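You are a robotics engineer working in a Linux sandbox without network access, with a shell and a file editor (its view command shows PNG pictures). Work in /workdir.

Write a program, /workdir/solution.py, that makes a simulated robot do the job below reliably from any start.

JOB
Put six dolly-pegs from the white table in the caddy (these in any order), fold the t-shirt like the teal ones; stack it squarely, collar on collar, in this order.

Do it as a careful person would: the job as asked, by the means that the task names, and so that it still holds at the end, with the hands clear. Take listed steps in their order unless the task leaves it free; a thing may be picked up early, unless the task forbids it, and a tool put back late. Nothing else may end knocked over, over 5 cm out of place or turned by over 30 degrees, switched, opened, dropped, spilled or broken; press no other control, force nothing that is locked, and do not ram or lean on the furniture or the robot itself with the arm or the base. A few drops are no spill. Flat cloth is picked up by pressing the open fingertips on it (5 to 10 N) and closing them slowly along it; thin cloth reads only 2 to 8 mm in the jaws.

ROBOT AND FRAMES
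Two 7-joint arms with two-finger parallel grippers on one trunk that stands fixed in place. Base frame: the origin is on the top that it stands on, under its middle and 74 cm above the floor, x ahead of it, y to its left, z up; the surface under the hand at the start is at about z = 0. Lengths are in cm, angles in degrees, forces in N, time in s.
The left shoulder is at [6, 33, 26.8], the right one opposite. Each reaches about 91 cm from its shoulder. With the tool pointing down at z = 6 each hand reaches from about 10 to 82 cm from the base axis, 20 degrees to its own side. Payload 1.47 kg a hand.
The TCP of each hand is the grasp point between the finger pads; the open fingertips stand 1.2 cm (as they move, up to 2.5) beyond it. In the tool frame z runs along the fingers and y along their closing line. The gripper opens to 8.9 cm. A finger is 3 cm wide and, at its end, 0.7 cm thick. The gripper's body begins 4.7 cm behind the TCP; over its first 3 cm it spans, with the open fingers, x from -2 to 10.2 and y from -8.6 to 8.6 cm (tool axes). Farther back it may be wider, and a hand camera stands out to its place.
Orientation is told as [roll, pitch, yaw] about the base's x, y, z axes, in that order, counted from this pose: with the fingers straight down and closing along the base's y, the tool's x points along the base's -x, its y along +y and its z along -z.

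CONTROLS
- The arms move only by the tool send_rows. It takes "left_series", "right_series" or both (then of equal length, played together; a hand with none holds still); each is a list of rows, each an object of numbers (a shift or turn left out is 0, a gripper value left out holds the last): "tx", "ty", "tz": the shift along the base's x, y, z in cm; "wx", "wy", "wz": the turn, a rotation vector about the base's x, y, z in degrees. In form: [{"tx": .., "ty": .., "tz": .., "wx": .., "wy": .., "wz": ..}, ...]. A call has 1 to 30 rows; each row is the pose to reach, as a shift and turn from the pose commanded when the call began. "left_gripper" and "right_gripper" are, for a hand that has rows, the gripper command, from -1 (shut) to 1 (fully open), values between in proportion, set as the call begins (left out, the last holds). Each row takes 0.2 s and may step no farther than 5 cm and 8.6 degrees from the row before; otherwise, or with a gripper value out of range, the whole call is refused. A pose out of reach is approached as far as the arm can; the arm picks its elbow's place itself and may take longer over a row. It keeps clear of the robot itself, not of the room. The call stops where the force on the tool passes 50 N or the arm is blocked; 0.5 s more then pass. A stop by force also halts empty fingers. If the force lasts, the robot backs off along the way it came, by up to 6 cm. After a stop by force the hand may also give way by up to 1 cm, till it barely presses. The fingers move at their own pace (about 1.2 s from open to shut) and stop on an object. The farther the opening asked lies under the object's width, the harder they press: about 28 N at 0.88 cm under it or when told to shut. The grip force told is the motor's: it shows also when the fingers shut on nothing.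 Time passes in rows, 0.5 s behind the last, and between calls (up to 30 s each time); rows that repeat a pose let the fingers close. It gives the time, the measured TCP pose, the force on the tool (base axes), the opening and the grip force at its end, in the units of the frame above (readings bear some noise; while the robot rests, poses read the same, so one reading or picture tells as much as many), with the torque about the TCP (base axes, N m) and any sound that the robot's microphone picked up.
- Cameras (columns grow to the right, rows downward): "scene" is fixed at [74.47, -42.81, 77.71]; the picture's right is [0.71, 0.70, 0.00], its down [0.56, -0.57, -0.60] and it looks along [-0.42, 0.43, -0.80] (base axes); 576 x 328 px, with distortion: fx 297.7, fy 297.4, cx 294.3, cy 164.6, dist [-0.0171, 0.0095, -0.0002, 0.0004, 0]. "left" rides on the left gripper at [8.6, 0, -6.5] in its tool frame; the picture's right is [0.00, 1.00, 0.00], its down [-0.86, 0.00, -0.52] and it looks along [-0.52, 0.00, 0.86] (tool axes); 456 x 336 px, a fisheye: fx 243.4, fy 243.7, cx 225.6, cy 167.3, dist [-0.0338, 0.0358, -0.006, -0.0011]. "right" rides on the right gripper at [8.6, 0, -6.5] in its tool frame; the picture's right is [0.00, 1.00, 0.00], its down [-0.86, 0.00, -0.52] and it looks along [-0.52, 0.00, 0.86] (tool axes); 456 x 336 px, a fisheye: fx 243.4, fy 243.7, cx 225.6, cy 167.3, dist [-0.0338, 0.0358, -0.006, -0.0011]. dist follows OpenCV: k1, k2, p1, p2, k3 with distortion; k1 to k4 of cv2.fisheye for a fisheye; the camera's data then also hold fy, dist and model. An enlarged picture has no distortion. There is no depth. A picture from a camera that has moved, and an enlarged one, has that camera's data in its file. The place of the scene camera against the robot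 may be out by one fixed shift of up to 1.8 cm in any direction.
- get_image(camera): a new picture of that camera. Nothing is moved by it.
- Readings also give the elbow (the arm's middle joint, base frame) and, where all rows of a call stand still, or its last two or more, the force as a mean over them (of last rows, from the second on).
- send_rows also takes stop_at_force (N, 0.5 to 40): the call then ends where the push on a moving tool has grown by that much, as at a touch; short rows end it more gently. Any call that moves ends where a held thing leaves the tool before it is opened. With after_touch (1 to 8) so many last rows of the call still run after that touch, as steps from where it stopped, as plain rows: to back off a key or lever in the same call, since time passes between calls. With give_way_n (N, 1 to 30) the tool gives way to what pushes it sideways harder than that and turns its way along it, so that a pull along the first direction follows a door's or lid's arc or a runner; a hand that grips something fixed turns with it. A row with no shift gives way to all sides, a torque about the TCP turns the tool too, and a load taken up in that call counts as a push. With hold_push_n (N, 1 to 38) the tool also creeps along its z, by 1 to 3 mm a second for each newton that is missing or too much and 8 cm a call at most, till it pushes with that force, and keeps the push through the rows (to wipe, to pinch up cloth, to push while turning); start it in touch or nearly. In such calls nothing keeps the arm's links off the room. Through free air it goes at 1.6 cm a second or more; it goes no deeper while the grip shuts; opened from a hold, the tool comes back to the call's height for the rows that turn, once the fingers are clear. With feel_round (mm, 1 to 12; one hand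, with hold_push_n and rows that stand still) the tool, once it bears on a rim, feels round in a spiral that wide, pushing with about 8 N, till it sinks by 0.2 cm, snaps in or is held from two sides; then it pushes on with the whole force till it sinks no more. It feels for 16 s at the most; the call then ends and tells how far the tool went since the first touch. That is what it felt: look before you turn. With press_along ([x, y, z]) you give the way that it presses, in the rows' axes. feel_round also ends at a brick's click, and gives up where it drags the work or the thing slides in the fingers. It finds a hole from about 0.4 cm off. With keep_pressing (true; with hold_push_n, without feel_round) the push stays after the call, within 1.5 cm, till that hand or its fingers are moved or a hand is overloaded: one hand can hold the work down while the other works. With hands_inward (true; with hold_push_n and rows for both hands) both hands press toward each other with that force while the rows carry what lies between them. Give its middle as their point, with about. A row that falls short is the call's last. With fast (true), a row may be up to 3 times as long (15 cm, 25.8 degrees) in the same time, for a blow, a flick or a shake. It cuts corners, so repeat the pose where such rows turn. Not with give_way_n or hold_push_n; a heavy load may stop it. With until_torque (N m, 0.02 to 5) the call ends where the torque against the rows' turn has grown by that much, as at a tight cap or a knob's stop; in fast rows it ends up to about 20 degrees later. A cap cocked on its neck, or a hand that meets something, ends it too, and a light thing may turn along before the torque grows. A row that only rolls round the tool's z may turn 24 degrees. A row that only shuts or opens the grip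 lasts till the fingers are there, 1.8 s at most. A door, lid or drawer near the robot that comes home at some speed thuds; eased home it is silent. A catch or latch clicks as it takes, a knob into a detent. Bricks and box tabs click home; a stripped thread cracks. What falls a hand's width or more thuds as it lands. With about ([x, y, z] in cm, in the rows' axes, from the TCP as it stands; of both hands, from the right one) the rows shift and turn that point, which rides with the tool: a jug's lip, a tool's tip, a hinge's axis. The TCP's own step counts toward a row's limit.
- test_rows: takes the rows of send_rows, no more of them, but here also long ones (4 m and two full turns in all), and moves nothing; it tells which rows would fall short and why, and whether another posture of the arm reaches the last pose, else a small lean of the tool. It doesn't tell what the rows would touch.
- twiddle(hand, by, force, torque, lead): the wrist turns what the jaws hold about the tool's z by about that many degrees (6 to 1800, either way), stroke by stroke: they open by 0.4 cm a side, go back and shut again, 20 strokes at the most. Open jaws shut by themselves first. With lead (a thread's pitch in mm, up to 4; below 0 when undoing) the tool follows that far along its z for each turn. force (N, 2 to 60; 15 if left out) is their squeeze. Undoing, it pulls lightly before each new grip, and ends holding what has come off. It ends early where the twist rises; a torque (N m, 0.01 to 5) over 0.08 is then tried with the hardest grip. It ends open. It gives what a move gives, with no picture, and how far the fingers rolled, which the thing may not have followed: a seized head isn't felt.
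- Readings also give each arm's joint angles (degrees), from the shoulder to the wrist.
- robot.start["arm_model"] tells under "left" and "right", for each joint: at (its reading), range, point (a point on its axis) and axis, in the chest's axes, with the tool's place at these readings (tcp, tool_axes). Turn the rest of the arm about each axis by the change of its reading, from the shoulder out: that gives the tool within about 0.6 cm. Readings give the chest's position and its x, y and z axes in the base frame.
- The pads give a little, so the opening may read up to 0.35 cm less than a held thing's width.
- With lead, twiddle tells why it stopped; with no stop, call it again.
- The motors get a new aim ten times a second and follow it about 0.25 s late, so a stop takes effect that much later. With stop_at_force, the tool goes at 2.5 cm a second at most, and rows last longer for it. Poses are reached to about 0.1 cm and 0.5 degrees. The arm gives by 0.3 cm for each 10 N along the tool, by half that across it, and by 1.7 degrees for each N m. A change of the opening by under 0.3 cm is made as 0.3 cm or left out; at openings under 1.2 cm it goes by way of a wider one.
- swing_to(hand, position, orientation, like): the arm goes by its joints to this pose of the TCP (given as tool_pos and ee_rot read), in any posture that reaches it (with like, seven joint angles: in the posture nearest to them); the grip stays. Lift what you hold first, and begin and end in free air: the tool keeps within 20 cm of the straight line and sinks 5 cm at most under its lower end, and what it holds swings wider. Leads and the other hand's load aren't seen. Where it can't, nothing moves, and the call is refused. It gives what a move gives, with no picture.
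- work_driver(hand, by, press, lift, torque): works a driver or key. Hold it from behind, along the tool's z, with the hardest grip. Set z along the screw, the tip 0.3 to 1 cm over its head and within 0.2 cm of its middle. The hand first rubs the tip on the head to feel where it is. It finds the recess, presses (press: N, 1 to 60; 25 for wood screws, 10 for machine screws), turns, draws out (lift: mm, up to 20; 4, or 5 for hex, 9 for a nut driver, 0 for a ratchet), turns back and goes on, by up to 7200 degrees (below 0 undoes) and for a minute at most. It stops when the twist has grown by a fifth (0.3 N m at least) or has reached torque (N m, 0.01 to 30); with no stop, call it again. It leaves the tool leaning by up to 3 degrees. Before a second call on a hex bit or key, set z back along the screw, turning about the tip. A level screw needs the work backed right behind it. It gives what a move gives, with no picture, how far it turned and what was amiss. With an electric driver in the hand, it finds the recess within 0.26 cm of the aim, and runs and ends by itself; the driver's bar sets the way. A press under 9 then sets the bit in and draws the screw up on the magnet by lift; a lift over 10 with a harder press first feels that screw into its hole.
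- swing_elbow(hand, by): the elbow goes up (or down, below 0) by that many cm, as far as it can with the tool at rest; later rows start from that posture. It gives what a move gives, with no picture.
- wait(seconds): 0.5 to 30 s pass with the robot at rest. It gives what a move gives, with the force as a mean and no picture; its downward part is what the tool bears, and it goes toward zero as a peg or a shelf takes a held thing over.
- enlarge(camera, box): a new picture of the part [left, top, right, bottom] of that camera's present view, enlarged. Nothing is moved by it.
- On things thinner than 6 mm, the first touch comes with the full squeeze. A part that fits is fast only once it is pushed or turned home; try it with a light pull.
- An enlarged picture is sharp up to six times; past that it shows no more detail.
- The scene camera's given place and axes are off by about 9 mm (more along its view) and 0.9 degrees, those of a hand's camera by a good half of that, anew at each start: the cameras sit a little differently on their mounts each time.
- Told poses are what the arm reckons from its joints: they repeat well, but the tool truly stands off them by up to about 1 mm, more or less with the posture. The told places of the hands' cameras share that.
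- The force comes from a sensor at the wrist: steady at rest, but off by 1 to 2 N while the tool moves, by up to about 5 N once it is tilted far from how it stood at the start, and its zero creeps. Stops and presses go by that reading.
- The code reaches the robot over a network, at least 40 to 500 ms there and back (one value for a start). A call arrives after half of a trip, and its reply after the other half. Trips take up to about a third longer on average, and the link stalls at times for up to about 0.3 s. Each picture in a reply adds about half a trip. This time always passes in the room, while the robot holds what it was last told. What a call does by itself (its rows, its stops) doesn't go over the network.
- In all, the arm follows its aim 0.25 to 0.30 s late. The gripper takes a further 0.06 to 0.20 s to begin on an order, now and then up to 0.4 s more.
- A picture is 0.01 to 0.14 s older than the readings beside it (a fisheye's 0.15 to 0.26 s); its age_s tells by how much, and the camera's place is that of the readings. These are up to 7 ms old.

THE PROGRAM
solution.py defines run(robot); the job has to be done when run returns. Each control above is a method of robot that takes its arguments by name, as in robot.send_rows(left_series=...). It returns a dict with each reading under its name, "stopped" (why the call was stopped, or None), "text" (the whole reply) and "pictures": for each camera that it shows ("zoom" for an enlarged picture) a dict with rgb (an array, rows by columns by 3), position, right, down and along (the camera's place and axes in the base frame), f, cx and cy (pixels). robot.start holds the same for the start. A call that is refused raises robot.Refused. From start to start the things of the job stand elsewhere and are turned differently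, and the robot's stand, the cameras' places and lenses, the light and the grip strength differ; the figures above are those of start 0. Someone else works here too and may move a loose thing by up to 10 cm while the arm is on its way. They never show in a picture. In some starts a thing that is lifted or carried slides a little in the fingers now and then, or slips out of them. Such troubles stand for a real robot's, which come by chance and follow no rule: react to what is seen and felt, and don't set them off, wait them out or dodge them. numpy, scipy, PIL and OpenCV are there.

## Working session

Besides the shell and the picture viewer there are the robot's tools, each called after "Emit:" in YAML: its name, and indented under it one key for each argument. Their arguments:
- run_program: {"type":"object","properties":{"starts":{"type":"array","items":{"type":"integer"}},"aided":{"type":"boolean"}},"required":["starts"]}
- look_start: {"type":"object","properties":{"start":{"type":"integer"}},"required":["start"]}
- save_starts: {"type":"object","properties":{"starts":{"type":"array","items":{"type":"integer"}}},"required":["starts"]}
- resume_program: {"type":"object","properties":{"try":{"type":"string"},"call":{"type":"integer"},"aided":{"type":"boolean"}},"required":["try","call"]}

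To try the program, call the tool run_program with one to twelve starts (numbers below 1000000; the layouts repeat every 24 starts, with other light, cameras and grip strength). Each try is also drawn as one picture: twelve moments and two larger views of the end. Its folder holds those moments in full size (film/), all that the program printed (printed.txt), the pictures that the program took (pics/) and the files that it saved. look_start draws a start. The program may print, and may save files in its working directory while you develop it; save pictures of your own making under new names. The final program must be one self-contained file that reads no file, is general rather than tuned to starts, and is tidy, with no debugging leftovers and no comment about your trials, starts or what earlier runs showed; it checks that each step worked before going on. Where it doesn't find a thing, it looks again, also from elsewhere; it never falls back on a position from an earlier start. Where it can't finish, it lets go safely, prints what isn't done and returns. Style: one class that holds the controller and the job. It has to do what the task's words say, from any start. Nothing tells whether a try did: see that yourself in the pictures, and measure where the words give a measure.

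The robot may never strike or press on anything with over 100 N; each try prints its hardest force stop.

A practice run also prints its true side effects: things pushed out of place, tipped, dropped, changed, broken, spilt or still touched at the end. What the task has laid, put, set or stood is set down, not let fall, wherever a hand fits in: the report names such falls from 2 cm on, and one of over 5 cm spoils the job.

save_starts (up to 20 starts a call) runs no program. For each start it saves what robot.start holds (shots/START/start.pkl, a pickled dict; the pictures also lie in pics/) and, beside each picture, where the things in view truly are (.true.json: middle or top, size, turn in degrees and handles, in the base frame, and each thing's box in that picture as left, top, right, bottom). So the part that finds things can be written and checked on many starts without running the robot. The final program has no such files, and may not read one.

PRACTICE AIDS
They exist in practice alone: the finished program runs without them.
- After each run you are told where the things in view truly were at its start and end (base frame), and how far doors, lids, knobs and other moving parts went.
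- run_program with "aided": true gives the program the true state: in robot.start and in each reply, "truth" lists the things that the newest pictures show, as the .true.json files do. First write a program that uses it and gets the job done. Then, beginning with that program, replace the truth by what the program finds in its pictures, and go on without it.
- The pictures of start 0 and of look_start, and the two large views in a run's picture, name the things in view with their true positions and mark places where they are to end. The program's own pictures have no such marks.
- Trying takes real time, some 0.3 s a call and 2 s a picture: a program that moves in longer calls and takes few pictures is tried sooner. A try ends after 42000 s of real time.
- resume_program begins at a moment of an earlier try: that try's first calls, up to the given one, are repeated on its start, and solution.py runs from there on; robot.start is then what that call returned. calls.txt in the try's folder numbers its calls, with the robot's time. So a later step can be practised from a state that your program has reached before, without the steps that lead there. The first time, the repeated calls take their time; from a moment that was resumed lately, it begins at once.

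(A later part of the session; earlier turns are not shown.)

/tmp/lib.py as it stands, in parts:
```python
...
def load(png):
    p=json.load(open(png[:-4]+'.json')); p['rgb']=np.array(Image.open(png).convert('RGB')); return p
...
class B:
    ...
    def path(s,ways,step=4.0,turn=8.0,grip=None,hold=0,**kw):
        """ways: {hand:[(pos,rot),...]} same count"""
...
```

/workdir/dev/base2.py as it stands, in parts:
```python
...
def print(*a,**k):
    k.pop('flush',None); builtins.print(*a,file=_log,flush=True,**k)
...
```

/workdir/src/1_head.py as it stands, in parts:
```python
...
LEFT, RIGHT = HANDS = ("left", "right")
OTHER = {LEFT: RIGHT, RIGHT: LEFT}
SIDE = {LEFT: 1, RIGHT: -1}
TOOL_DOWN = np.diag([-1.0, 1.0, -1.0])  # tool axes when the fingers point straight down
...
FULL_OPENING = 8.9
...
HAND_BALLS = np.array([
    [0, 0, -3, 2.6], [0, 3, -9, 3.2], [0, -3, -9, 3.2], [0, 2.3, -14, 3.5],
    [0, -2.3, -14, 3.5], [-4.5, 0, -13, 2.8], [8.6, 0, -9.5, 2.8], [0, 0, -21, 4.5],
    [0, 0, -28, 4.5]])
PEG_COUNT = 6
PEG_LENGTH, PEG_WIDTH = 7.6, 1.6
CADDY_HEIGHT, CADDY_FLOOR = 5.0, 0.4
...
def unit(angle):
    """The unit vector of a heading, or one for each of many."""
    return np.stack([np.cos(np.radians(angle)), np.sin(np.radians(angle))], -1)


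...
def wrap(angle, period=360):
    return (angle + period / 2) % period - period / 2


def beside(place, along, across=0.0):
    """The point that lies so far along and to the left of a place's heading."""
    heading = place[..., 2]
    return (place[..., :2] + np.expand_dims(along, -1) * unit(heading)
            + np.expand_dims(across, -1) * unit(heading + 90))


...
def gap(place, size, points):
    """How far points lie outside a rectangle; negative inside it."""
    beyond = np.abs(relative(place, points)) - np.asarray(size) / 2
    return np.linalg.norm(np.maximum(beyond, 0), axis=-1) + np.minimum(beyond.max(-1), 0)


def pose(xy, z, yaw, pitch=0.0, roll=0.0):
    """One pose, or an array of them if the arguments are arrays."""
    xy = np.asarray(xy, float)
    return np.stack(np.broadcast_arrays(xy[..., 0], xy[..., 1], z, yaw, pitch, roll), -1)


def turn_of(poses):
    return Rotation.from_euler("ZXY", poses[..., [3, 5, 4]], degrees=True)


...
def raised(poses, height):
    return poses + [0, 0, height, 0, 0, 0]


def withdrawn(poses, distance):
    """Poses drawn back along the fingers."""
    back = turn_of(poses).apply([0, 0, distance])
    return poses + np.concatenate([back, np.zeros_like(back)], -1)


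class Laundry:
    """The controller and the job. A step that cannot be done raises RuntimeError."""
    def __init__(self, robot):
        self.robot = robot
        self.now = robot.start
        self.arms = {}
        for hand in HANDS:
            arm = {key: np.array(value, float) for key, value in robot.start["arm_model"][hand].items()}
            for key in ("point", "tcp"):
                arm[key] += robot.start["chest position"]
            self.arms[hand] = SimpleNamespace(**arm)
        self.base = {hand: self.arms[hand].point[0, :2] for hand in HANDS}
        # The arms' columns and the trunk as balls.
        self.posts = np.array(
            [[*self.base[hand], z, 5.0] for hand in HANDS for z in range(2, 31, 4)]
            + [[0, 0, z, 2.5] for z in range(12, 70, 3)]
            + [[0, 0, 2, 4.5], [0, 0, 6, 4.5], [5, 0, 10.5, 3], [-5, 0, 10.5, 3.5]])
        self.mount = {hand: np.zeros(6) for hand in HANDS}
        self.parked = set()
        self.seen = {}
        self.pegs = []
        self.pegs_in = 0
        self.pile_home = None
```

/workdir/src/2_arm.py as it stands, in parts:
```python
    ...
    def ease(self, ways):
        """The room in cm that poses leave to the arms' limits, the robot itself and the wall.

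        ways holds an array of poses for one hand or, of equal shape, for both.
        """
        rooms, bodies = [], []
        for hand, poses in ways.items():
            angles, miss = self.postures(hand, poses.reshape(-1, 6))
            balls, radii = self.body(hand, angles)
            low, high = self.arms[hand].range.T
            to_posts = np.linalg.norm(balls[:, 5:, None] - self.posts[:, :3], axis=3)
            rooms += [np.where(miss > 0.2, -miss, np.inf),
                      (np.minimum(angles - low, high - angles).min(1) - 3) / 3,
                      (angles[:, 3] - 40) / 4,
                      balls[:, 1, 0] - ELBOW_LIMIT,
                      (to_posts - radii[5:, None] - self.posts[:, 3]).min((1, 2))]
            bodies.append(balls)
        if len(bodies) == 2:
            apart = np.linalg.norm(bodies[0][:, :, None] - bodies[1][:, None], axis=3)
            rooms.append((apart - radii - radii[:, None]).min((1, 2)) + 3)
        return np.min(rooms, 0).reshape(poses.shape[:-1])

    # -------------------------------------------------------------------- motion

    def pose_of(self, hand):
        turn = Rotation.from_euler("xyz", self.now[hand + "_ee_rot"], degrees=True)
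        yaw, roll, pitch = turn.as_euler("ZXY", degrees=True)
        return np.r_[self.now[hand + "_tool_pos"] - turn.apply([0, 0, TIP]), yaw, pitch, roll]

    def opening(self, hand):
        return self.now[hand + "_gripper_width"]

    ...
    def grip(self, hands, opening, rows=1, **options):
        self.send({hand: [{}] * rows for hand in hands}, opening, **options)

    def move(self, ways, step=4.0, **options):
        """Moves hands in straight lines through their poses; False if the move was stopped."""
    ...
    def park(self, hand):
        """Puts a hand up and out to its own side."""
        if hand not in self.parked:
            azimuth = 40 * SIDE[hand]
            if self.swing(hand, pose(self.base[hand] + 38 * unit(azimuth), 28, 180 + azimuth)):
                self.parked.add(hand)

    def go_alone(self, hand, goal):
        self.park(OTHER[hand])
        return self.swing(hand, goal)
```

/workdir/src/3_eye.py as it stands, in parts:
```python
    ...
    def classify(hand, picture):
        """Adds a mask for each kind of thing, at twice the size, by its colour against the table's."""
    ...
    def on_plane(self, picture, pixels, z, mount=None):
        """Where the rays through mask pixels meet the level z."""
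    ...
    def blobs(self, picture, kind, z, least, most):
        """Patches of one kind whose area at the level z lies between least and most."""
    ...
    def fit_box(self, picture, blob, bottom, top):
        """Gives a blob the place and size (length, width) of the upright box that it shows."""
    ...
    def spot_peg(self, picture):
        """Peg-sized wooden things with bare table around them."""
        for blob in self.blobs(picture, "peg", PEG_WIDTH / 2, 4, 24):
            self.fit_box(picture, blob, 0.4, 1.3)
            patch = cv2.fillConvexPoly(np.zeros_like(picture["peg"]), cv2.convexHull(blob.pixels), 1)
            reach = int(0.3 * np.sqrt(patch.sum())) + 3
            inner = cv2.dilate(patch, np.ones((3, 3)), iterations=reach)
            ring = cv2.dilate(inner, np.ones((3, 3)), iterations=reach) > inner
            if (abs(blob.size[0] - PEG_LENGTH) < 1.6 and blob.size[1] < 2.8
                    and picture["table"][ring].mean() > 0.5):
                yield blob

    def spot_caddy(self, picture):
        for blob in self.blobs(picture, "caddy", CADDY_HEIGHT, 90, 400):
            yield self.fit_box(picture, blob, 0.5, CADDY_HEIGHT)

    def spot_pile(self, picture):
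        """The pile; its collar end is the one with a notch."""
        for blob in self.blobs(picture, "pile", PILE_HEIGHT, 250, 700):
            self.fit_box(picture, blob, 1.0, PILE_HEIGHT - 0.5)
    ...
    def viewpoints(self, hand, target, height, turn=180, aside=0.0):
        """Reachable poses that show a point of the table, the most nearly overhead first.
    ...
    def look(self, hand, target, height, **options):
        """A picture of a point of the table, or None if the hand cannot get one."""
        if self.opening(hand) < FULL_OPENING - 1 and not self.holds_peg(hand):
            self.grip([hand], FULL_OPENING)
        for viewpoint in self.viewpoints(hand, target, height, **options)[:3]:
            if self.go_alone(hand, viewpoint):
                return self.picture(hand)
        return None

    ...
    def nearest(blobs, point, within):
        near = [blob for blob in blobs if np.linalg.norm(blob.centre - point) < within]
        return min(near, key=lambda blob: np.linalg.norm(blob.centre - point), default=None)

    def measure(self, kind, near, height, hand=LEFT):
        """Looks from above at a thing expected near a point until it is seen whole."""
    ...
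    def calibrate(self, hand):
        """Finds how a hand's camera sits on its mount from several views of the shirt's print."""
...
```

```bash
cd /workdir/src; python3 - <<'EOF'
s=open('3_eye.py').read()
s=s.replace('''and not self.holds_peg(hand):''','''and hand not in self.holding:''')
s=s.replace('''"""Peg-sized wooden things with bare table around them."""''','''"""Peg-sized wooden things with bare table, or the shirt, around them."""''')
s=s.replace('''            if (abs(blob.size[0] - PEG_LENGTH) < 1.6 and blob.size[1] < 2.8
                    and picture["table"][ring].mean() > 0.5):
                yield blob
''','''            blob.on_cloth = picture["shirt"][ring].mean() > 0.3
            if (abs(blob.size[0] - PEG_LENGTH) < 1.6 and blob.size[1] < 2.8
                    and (picture["table"] | picture["shirt"])[ring].mean() > 0.5):
                yield blob
''')
s=s.replace('''    def spot_caddy(self, picture):
        for blob in self.blobs(picture, "caddy", CADDY_HEIGHT, 90, 400):
            yield self.fit_box(picture, blob, 0.5, CADDY_HEIGHT)
''','''    def spot_caddy(self, picture):
        """The caddy, and the area that its contents cover."""
        for blob in self.blobs(picture, "caddy", CADDY_HEIGHT, 90, 400):
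            inside = cv2.fillPoly(np.zeros_like(picture["caddy"]), [blob.pixels], 1) > 0
            blob.contents = blob.area * (1 - picture["caddy"][inside].mean())
            yield self.fit_box(picture, blob, 0.5, CADDY_HEIGHT)
''')
s+='''    def sweep(self, hand):
        """Pictures of all the table within a hand's reach, the middle of the table first."""
        for inward, radius in ((40, 54), (0, 54), (55, 24), (-5, 24), (-40, 48), (-65, 26), (105, 26)):
            picture = self.look(hand, self.base[hand] + radius * unit(-SIDE[hand] * inward), 46)
            if picture:
                self.take_stock(picture)
                yield picture

    def take_stock(self, picture):
        """Notes the things within reach that a picture shows."""
        for kind in ("print", "pile", "caddy", "peg"):
            for blob in getattr(self, "spot_" + kind)(picture):
                if not blob.whole or np.linalg.norm(blob.centre - self.base[picture["hand"]]) > 88:
                    continue
                if kind != "peg":
                    self.seen.setdefault(kind, blob)
                elif not self.nearest(self.pegs, blob.centre, 2.5):
                    self.pegs.append(blob)

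    def search(self, kind, hand):
        """Sweeps the table until a thing has been seen."""
        for eye in (hand, OTHER[hand]):
            if kind in self.seen or any(kind in self.seen for _ in self.sweep(eye)):
                return self.seen[kind]
        raise RuntimeError(f"no {kind} was found")

'''
open('3_eye.py','w').write(s)
s=open('1_head.py').read()
s=s.replace("        self.parked = set()\n","        self.parked, self.holding = set(), set()\n").replace("        self.pegs_in = 0\n","        self.pegs_in = 0\n        self.layers = []\n")
open('1_head.py','w').write(s)
EOF
cat > 4_pegs.py <<'EOF'
    # ---------------------------------------------------------------------- pegs

    @staticmethod
    def approach(poses):
        """The way down to poses: along the fingers, then straight down past the caddy's rim."""
        return np.stack([withdrawn(raised(poses, 5.5), 6), raised(poses, 5.5), poses], -2)

    def peg_holds(self, hand, place, floor, in_caddy=False):
        """Poses that hold a peg lying at a place, by pitch and then by roll and way round, with their costs."""
        pitch, roll, flip = np.meshgrid((0, -8, 10, 20, 28), (0, 10, -10, 20, -20), (0, 180), indexing="ij")
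        height = 0.25 + 1.5 * np.abs(np.sin(np.radians(pitch))) + 2.0 * np.abs(np.sin(np.radians(roll)))
        poses = pose(place[:2], floor + height, place[2] + flip, pitch, roll).reshape(-1, 6)
        room = self.ease({hand: self.approach(poses)}).min(1)
        if in_caddy:
            room[np.abs(poses[:, 5]) > 15] = -9
        else:
            caddy = self.seen["caddy"]
            balls = poses[:, None, :3] + HAND_BALLS[:, :3] @ (turn_of(poses).as_matrix() @ TOOL_DOWN).transpose(0, 2, 1)
            outside = np.maximum(gap(caddy.place, caddy.size, balls[..., :2]), 0)
            above = np.maximum(balls[..., 2] - CADDY_HEIGHT, 0)
            room = np.minimum(room, (np.hypot(outside, above) - HAND_BALLS[:, 3]).min(1) + 0.5)
        cost = (2 * height ** 2).ravel() + np.maximum(2.5 - room, 0) + 100 * (room < 0)
        return poses.reshape(5, -1, 6), cost.reshape(5, -1)

    def slot(self, number, heading):
        """The place and the floor of a peg's slot in the caddy: two layers of three."""
        frame = self.seen["caddy"].place + [0, 0, heading]
        spacing = 3.0 if number < 3 and heading == 90 else 2.7
        return (np.r_[beside(frame, 0.0, spacing * (0, 1, -1)[number % 3]), frame[2]],
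                CADDY_FLOOR + PEG_WIDTH * (number >= 3))

    def next_slot(self):
        """The layers cross each other as squarely as the right arm's reach allows."""
        number = self.pegs_in if self.pegs_in < PEG_COUNT else 3
        if len(self.layers) <= number // 3:
            headings = self.layers[0] + np.array([90, 60, -60, 35, -35, 0]) if self.layers else (90, 0)
            costs = [max(self.peg_holds(RIGHT, *self.slot(number + n, heading), True)[1].min() for n in range(3))
                     + 0.6 * rank for rank, heading in enumerate(headings)]
            self.layers.append(headings[np.argmin(costs)])
        return self.slot(number, self.layers[number // 3])

    def spare_place(self):
        """A free place that both hands reach, for passing a peg from one to the other."""
        spots = np.array(list(product(np.arange(28, 56, 3.0), np.arange(-30, 1, 3.0))))
        room = np.min([gap(thing.place, thing.size, spots)
                       for thing in [self.seen["caddy"], self.seen["shirt"], *self.pegs]], 0)
        room -= np.maximum(np.linalg.norm(spots - self.base[LEFT], axis=1) - 66, 0)
        return np.r_[spots[room.argmax()], 0]

    def plan_peg(self, peg):
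        """The hand, its pose at the peg, its pose where the peg goes, and whether that is the caddy."""
        plans = []
        for hand in HANDS:
            picks, pick_costs = self.peg_holds(hand, peg.place, 0.6 * peg.on_cloth)
            for in_caddy, goal in ((True, self.next_slot()), (False, (self.spare_place(), 0))):
                puts, put_costs = self.peg_holds(hand, *goal, in_caddy)
                costs = pick_costs.min(1) + put_costs.min(1) + 0.5 * (hand == LEFT) + 30 * (not in_caddy)
                row = costs.argmin()
                plans.append((costs[row], hand, picks[row, pick_costs[row].argmin()],
                              puts[row, put_costs[row].argmin()], in_caddy))
        cost, *plan = min(plans, key=lambda plan: plan[0])
        if cost > 100:
            raise RuntimeError("a peg is out of reach")
        return plan

    def holds_peg(self, hand):
        if not 0.9 < self.opening(hand) < 2.4:
            self.holding.discard(hand)
        return hand in self.holding

    def take_peg(self, peg):
        """Picks a peg up, looking again from close above it; its plan, or None if that failed."""
        for _ in range(4):
            hand, pick, put, in_caddy = self.plan_peg(peg)
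            self.grip([hand], FULL_OPENING)
            close = (self.go_alone(hand, self.approach(pick)[0])
                     and self.nearest(self.spot_peg(self.picture(hand)), peg.centre, 1.5))
            if close and abs(wrap(close.place[2] - pick[3], 180)) < 12:
                break
            peg = self.measure("peg", peg.centre, 30, hand)
        else:
            return None
        self.pegs = [other for other in self.pegs if np.linalg.norm(other.centre - close.centre) > 2]
        pick[:2], pick[3] = close.place[:2], pick[3] + wrap(close.place[2] - pick[3], 180)
        way = self.approach(pick)
        if (self.move({hand: [way[1], raised(pick, 2.5)]}, step=2, opening=3.4)
                and self.move({hand: pick}, step=0.4, stop_at_force=5)):
            self.grip([hand], 0)
            self.holding.add(hand)
            if not self.holds_peg(hand):
                self.grip([hand], 3.4)
        self.move({hand: way[1::-1]}, step=2.5)
        return (hand, put, in_caddy) if self.holds_peg(hand) else None

    def caddy_in_place(self, hand):
        """Whether all the blue that a hand sees from just above its slot is where the caddy was."""
        picture, caddy = self.picture(hand), self.seen["caddy"]
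        pixels = np.argwhere(picture["caddy"][::4, ::4])[:, ::-1] * 4
        gaps = np.min([gap(caddy.place, caddy.size, self.on_plane(picture, pixels, z))
                       for z in np.linspace(0, CADDY_HEIGHT, 6)], 0)
        return (gaps < 0.7).sum() > 1500 and np.mean(gaps[gaps < 12] > 0.7) < 0.01

    def set_peg_down(self, hand, put, in_caddy):
        """Carries the held peg over, lowers it until it touches and lets go; True if it got there."""
        for _ in range(4):
            way = self.approach(put)
            arrived = self.go_alone(hand, way[0])
            if not self.holds_peg(hand):
                return False
            if arrived and (not in_caddy or self.caddy_in_place(hand)):
                self.move({hand: [way[1], raised(put, 2.2)]}, step=1, stop_at_force=6)
                if not self.now["stopped"]:
                    lowest = max(put[2] - PEG_WIDTH, put[2] - self.next_slot()[1] + CADDY_FLOOR) if in_caddy else put[2]
                    self.move({hand: raised(put, lowest - put[2] - 0.1)}, step=0.25, stop_at_force=3.5)
                if not self.holds_peg(hand):
                    self.move({hand: way[1::-1]}, step=2.5)
                    return False
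                if self.pose_of(hand)[2] < put[2] + 2.0:
                    self.holding.discard(hand)
                    self.grip([hand], 2.3)
                    self.move({hand: way[1::-1]}, step=2)
                    return True
                self.move({hand: way[1::-1]}, step=2.5)
            self.measure("caddy", self.seen["caddy"].centre, 34, hand)
            puts, costs = self.peg_holds(hand, *(self.next_slot() if in_caddy else (self.spare_place(), 0)), in_caddy)
            row = np.abs(puts[:, 0, 4] - put[4]).argmin()
            put = puts[row, costs[row].argmin()]
        raise RuntimeError("a peg could not be set down")

    def put_pegs_away(self):
        """Stows pegs until a sweep of the table shows none."""
        self.measure("caddy", self.search("caddy", RIGHT).centre, 34, RIGHT)
        for _ in range(4 * PEG_COUNT):
            for hand in (RIGHT,) if self.pegs_in == PEG_COUNT else (RIGHT, LEFT):
                if self.pegs or any(self.pegs for _ in self.sweep(hand)):
                    break
            else:
                break
            try:
                held = self.take_peg(self.pegs.pop(0))
            except RuntimeError:
                continue
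            if held:
                before = self.seen["caddy"]
                arrived = self.set_peg_down(*held)
                after = self.measure("caddy", self.seen["caddy"].centre, 34, held[0])
                self.pegs_in += bool(arrived and held[2] or after.contents > before.contents + 5)
        if self.pegs or self.pegs_in < PEG_COUNT:
            print(f"Not done: only {self.pegs_in} of {PEG_COUNT} pegs are known to be in the caddy.")

EOF
cat > /tmp/lay.py <<'EOF'
import json,glob,pickle,numpy as np,re,ast
def layouts():
    out={}
    for s in range(24):
        th={}
        for f in glob.glob(f'/workdir/shots/{s}/pics/*.true.json'):
            for t in json.load(open(f))['things']:
                if 'centre' in t: th[(t['name'],tuple(t['centre']))]=t
        for d in glob.glob(f'/workdir/runs/*_start{s}/data.pkl'):
            for t in pickle.load(open(d,'rb'))[0]:
                if 'centre' in t: th[(t['name'],tuple(t['centre']))]=t
        for d in glob.glob(f'/workdir/runs/009_start{s}/log.txt'):
            t=ast.literal_eval(open(d).read().split('\n')[1]); th[(t['name'],tuple(t['centre']))]=t
        T=list(th.values()); g=lambda n:[t for t in T if n in t['name']]
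        sh=g('orange')[0]; oc=np.array(sh['own_corners'])[:,:2]; neck=np.array(sh['neck'][:2]); hem=(oc[0]+oc[1])/2; a=(hem-neck)/np.linalg.norm(hem-neck)
        teal=sorted(g('teal'),key=lambda t:-t['centre'][2]); c=g('caddy')
        out[s]=dict(shirt=np.r_[neck+21*a,np.degrees(np.arctan2(a[1],a[0]))],pile=np.r_[teal[0]['centre'][:2],teal[0]['yaw']-90] if teal else None,
            caddy=np.r_[c[0]['centre'][:2],c[0]['yaw']] if c else None,pegs=np.array([[*t['centre'][:2],t['yaw']+90] for t in g('peg')]),
            st=pickle.load(open(f'/workdir/shots/{s}/start.pkl','rb')))
    return out
EOF
cat > /tmp/t2.py <<'EOF'
import sys,time; sys.path.insert(0,'/tmp'); from lay import layouts
exec(''.join(open(f'/workdir/src/{f}.py').read() for f in('1_head','2_arm','3_eye','4_pegs')))
np.set_printoptions(precision=0,suppress=True,linewidth=200)
for s,Lo in layouts().items():
    if Lo['caddy'] is None: print(s,'no caddy'); continue
    J=Laundry(SimpleNamespace(start=Lo['st'])); mk=lambda p,sz:SimpleNamespace(place=p,centre=p[:2],size=np.array(sz),on_cloth=False)
    J.seen=dict(caddy=mk(Lo['caddy'],[15,13]),shirt=mk(Lo['shirt'],[44.6,51.3])); J.pegs=[mk(p,[7.6,1.6]) for p in Lo['pegs']]; out=[]
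    for p in list(J.pegs):
        try:
            h,pick,put,inc=J.plan_peg(p); out.append(f"{h[0]}{'' if inc else 'RELAY'}({pick[4]:.0f},{pick[5]:.0f},{put[5]:.0f})")
        except RuntimeError as e: out.append(f'FAIL{p.place}')
        J.pegs_in+=1
    print(s,'caddy',Lo['caddy'],'pile',Lo['pile'],J.layers,*out,'views',[len(J.viewpoints(h,Lo['caddy'][:2],34)) for h in HANDS])
print([[len(J.viewpoints(h,J.base[h]+r*unit(-SIDE[h]*i),46)) for i,r in((40, 54), (0, 54), (55, 24), (-5, 24), (-40, 48), (-65, 26), (105, 26))] for h in HANDS])
EOF
time python3 /tmp/t2.py
```

```text
0 caddy [ 48. -13. -35.] pile [44. 63. -5.] [90, np.int64(180)] r(0,0,0) l(0,0,0) l(0,0,0) r(0,0,0) r(0,0,0) r(0,-10,0) views [51, 35]
1 caddy [ 30. -22. -87.] pile [37. 59. 25.] [90, np.int64(180)] l(0,10,0) r(0,0,10) r(-8,0,10) r(0,0,10) r(10,0,10) r(0,0,10) views [50, 28]
2 caddy [ 40. -10.  96.] pile [43. 63.  7.] [90, np.int64(180)] r(0,0,0) r(0,0,0) l(0,0,0) r(0,0,0) l(0,0,0) r(0,0,0) views [47, 36]
3 caddy [ 25.  -8. 170.] pile [47. 64. 33.] [90, np.int64(180)] l(0,10,0) r(0,0,0) r(0,0,0) r(0,0,0) r(0,10,0) r(0,0,0) views [44, 41]
4 caddy [ 13. -13. 169.] pile [ 53.  60. -15.] [90, np.int64(30)] r(-8,0,0) r(-8,0,0) l(0,0,10) r(0,0,-10) r(10,0,-10) r(-8,0,0) views [45, 43]
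5 caddy [ 44. -31. 162.] pile [49. 63. 33.] [90, np.int64(180)] r(-8,20,0) r(0,0,0) r(0,0,0) r(0,0,0) r(0,0,0) l(-8,0,-10) views [51, 32]
6 caddy [ 25. -29.  94.] pile [ 38.  62. -12.] [90, np.int64(150)] l(0,20,0) l(0,0,0) l(0,0,0) l(10,0,0) l(0,0,0) l(-8,0,0) views [54, 21]
7 caddy [ 15. -16.  62.] pile [33. 67. 18.] [0, np.int64(60)] l(-8,-10,0) r(10,0,-10) l(0,0,0) l(0,0,0) l(0,10,0) r(0,0,-10) views [46, 41]
8 caddy [   2.  -16. -110.] pile [37. 64. 18.] [90, np.int64(180)] l(28,0,0) r(0,0,10) r(28,0,0) r(10,0,-10) r(10,0,-10) r(20,0,0) views [0, 10]
9 caddy [ 20. -21. -16.] pile [53. 63. 29.] [90, np.int64(180)] l(0,0,0) l(10,0,0) l(0,0,0) r(20,0,-10) l(-8,0,0) r(0,0,10) views [49, 23]
10 caddy [ 18.  -8. -75.] pile [35. 65. 10.] [90, np.int64(180)] r(0,0,0) r(0,0,0) l(0,0,0) l(0,0,0) r(0,0,0) r(0,0,0) views [46, 47]
11 caddy [ 33. -22.  93.] pile [42. 64. -9.] [90, np.int64(150)] l(0,0,0) l(0,0,0) r(0,0,0) r(0,0,10) l(0,0,0) l(10,0,0) views [53, 31]
12 caddy [  28.  -28. -163.] pile [57. 56.  2.] [0, np.int64(60)] l(0,10,0) r(20,0,10) r(10,0,-10) l(0,0,0) l(0,10,0) l(-8,0,0) views [55, 23]
13 caddy [ 34. -24. -91.] pile [55. 63. -7.] [90, np.int64(180)] l(0,-10,0) r(0,0,0) l(0,0,0) l(0,0,0) r(0,0,-10) r(0,0,0) views [54, 31]
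14 no caddy
15 caddy [ 32. -15.  87.] pile [ 47.  58. -20.] [90, np.int64(180)] r(0,0,0) r(0,0,0) l(-8,0,0) r(0,0,0) r(0,0,0) r(-8,0,0) views [48, 35]
16 caddy [ 23. -33. 109.] pile [47. 62. 27.] [90, np.int64(30)] l(0,20,0) l(0,0,10) r(28,0,10) l(0,0,0) l(20,0,10) r(28,0,0) views [57, 18]
17 caddy [  9. -57.  55.] pile [ 38.  34. -27.] [90, np.int64(180)] r(0,0,10) r(0,0,0) r(0,0,-10) r(-8,0,0) r(0,0,0) r(-8,10,0) views [0, 45]
18 no caddy
19 no caddy
20 caddy [  39.  -16. -179.] pile [49. 60.  2.] [90, np.int64(180)] r(0,0,0) l(0,10,0) r(0,0,0) r(0,0,0) r(0,0,0) r(0,0,0) views [49, 33]
21 caddy [ 33. -38. 101.] pile [ 32.  38. -13.] [90, np.int64(180)] r(-8,0,0) r(10,-10,0) r(-8,0,-10) r(0,0,10) r(0,0,10) r(-8,0,10) views [49, 29]
22 no caddy
23 no caddy
[[37, 32, 36, 22, 36, 56, 14], [37, 32, 36, 22, 36, 56, 14]]
real	0m20.921s
user	0m19.540s
sys	0m1.223s
```

```bash
cd /workdir/src; python3 - <<'EOF'
s=open('2_arm.py').read()
s=s.replace('''            rooms.append((apart - radii - radii[:, None]).min((1, 2)) + 3)
''','''            rooms.append((apart - radii - radii[:, None]).min((1, 2)) + 3)
        else:  # the parked arm's shoulder and upper arm, whichever way they stand
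            aside = np.linalg.norm(balls[..., :2] - self.base[OTHER[hand]], axis=2) - 8
            rooms.append((np.hypot(aside.clip(0), (27 - balls[..., 2]).clip(0)) - radii - 5).min(1))
''')
open('2_arm.py','w').write(s)
EOF
python3 /tmp/t2.py | cut -c1-170
cat > 6_main.py <<'EOF'
    # ----------------------------------------------------------------------- job

    def work(self):
        self.park(RIGHT)
        self.search("print", LEFT)
        self.calibrate(LEFT)
        self.measure("shirt", self.seen["print"].centre + [3, 0], 56)
        self.calibrate(RIGHT)
        self.seen.pop("caddy", None)
        self.pegs.clear()
        self.put_pegs_away()


def run(robot):
    Laundry(robot).work()
EOF
cat > ../dev/log.py <<'EOF'


# ---- development logging
import builtins, time, traceback
_log = open("log.txt", "w"); _t0 = time.time()
np.set_printoptions(precision=2, suppress=True, linewidth=220)
def log(*a): builtins.print(*a, file=_log, flush=True)
def print(*a): log("PRINT", *a); builtins.print(*a)
def _state(J):
    n = J.now
    return f"[{time.time()-_t0:4.0f} t={n['clock']:.0f}] " + " | ".join(f"{h[0]} {J.pose_of(h).round(1)} F{n[h+'_ft_force']} w{n[h+'_gripper_width']} g{n[h+'_gripper_force']}" for h in HANDS) + (f" STOP {n['stopped']}" if n.get('stopped') else "")
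def _brief(v):
    if isinstance(v, SimpleNamespace): return {k: (np.round(x, 2).tolist() if k != 'whole' else bool(x)) for k, x in vars(v).items() if k not in ('pixels', 'outline')}
    if isinstance(v, np.ndarray): return v.round(1).tolist() if v.size < 14 else v.shape
    if isinstance(v, (list, tuple)): return [_brief(x) for x in v]
    if isinstance(v, dict): return {k: _brief(x) for k, x in v.items()} if 'rgb' not in v else 'pic'
    return v
def _wrap(name, state=False, args=True):
    f = getattr(Laundry, name)
    def g(self, *a, **k):
        r = f(self, *a, **k)
        log(name, _brief(a) if args else '', '->', _brief(r), _state(self) if state else '')
        return r
    setattr(Laundry, name, g)
for _n in dir(Laundry):
    if _n in ('measure', 'plan_peg', 'caddy_in_place', 'take_peg', 'set_peg_down', 'fit_mount', 'search') or _n.startswith(('plan_', 'check_')): _wrap(_n, args=_n not in ('fit_mount', 'take_peg', 'plan_peg'))
_send = Laundry.send
def _s(self, rows, opening=None, **o):
    r = _send(self, rows, opening, **o); log('  send', len(next(iter(rows.values()))), opening, {k: v for k, v in o.items()}, _state(self))
    if 'short' in self.now['text']: log('   TEXT', self.now['text'][:400])
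    return r
Laundry.send = _s
_swing = Laundry.swing
def _sw(self, hand, goal):
    r = _swing(self, hand, goal); log('  swing', hand, goal.round(1), 'ok' if r else 'FAILED ' + _state(self), np.round(self.now[hand + '_joint angles']), ('STOP ' + self.now['stopped']) if self.now.get('stopped') else '')
    return r
Laundry.swing = _sw
_pic = Laundry.picture
def _p(self, hand):
    rep = self.robot.get_image(camera=hand); self.truth = rep.get('truth') or []; self.npic = getattr(self, 'npic', 0) + 1
    log('  pic', hand, self.npic)
    return self.classify(hand, rep['pictures'][hand])
Laundry.picture = _p
_run = run
def run(robot):
    try: _run(robot)
    except Exception: log(traceback.format_exc()); raise
EOF
cat > ../dev/mk2.sh <<'EOF'
#!/bin/bash
cd /workdir; cat src/[1-6]_*.py "$@" > solution.py; python3 -m py_compile solution.py
EOF
bash ../dev/mk2.sh dev/log.py
```

```text
0 caddy [ 48. -13. -35.] pile [44. 63. -5.] [90, np.int64(180)] r(0,0,0) l(0,0,0) r(0,20,0) r(0,0,0) r(0,0,0) r(0,-10,0) views [51, 35]
1 caddy [ 30. -22. -87.] pile [37. 59. 25.] [90, np.int64(180)] l(20,0,0) r(0,0,10) r(-8,0,10) r(0,0,10) r(10,0,10) r(0,0,10) views [50, 28]
2 caddy [ 40. -10.  96.] pile [43. 63.  7.] [90, np.int64(180)] r(0,0,0) r(0,0,0) l(-8,0,0) r(0,0,0) l(0,20,0) r(0,0,0) views [47, 36]
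3 caddy [ 25.  -8. 170.] pile [47. 64. 33.] [90, np.int64(180)] r(20,20,0) r(0,0,0) r(0,0,0) r(0,0,0) r(0,10,0) r(0,0,0) views [44, 41]
4 caddy [ 13. -13. 169.] pile [ 53.  60. -15.] [90, np.int64(30)] r(-8,0,0) r(-8,0,0) l(-8,0,-10) r(0,0,-10) r(10,0,-10) r(-8,0,0) views [25, 43]
5 caddy [ 44. -31. 162.] pile [49. 63. 33.] [90, np.int64(180)] r(-8,20,0) r(0,0,0) r(0,0,0) r(0,0,0) r(0,0,0) l(-8,-20,-10) views [51, 32]
6 caddy [ 25. -29.  94.] pile [ 38.  62. -12.] [90, np.int64(150)] l(-8,-10,0) l(-8,0,0) l(-8,0,0) l(-8,10,0) l(0,0,0) r(28,-10,0) views [46, 21]
7 caddy [ 15. -16.  62.] pile [33. 67. 18.] [0, np.int64(60)] r(-8,0,0) r(10,0,-10) l(-8,0,0) l(0,0,10) l(0,10,10) r(0,0,-10) views [24, 41]
8 caddy [   2.  -16. -110.] pile [37. 64. 18.] [90, np.int64(180)] r(28,10,0) r(0,0,10) r(28,0,0) r(10,0,-10) r(10,0,-10) r(20,0,0) views [0, 10]
9 caddy [ 20. -21. -16.] pile [53. 63. 29.] [90, np.int64(180)] l(-8,0,-10) r(20,0,10) l(-8,0,0) r(20,0,-10) l(-8,0,10) r(0,0,10) views [37, 23]
10 caddy [ 18.  -8. -75.] pile [35. 65. 10.] [90, np.int64(180)] r(0,0,0) r(0,0,0) l(0,0,0) l(0,0,0) r(0,0,0) r(0,0,0) views [44, 47]
11 caddy [ 33. -22.  93.] pile [42. 64. -9.] [90, np.int64(150)] l(0,-20,0) l(0,0,0) r(0,0,0) r(0,0,10) l(0,0,0) l(10,0,0) views [53, 31]
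12 caddy [  28.  -28. -163.] pile [57. 56.  2.] [0, np.int64(60)] l(0,10,0) r(20,0,10) r(10,0,-10) l(0,0,0) l(0,10,0) l(-8,0,0) views [55, 23]
13 caddy [ 34. -24. -91.] pile [55. 63. -7.] [90, np.int64(180)] r(-8,-20,0) r(0,0,0) l(0,0,0) l(0,0,0) r(0,0,-10) r(0,0,0) views [54, 31]
14 no caddy
15 caddy [ 32. -15.  87.] pile [ 47.  58. -20.] [90, np.int64(180)] r(0,0,0) r(0,0,0) l(20,10,0) r(0,0,0) r(0,0,0) r(-8,0,0) views [48, 35]
16 caddy [ 23. -33. 109.] pile [47. 62. 27.] [90, np.int64(30)] r(28,0,10) r(28,0,10) r(28,0,10) l(-8,0,10) r(28,0,0) r(28,0,0) views [38, 18]
17 caddy [  9. -57.  55.] pile [ 38.  34. -27.] [90, np.int64(180)] r(0,0,10) r(0,0,0) r(0,0,-10) r(-8,0,0) r(0,0,0) r(-8,10,0) views [0, 45]
18 no caddy
19 no caddy
20 caddy [  39.  -16. -179.] pile [49. 60.  2.] [90, np.int64(180)] r(0,0,0) r(10,10,0) r(0,0,0) r(0,0,0) r(0,0,0) r(0,0,0) views [49, 33]
21 caddy [ 33. -38. 101.] pile [ 32.  38. -13.] [90, np.int64(180)] r(-8,0,0) r(10,-10,0) r(-8,0,-10) r(0,0,10) r(0,0,10) r(-8,0,10) views [49, 29]
22 no caddy
23 no caddy
[[37, 32, 36, 22, 36, 56, 14], [37, 32, 36, 22, 36, 56, 14]]
```

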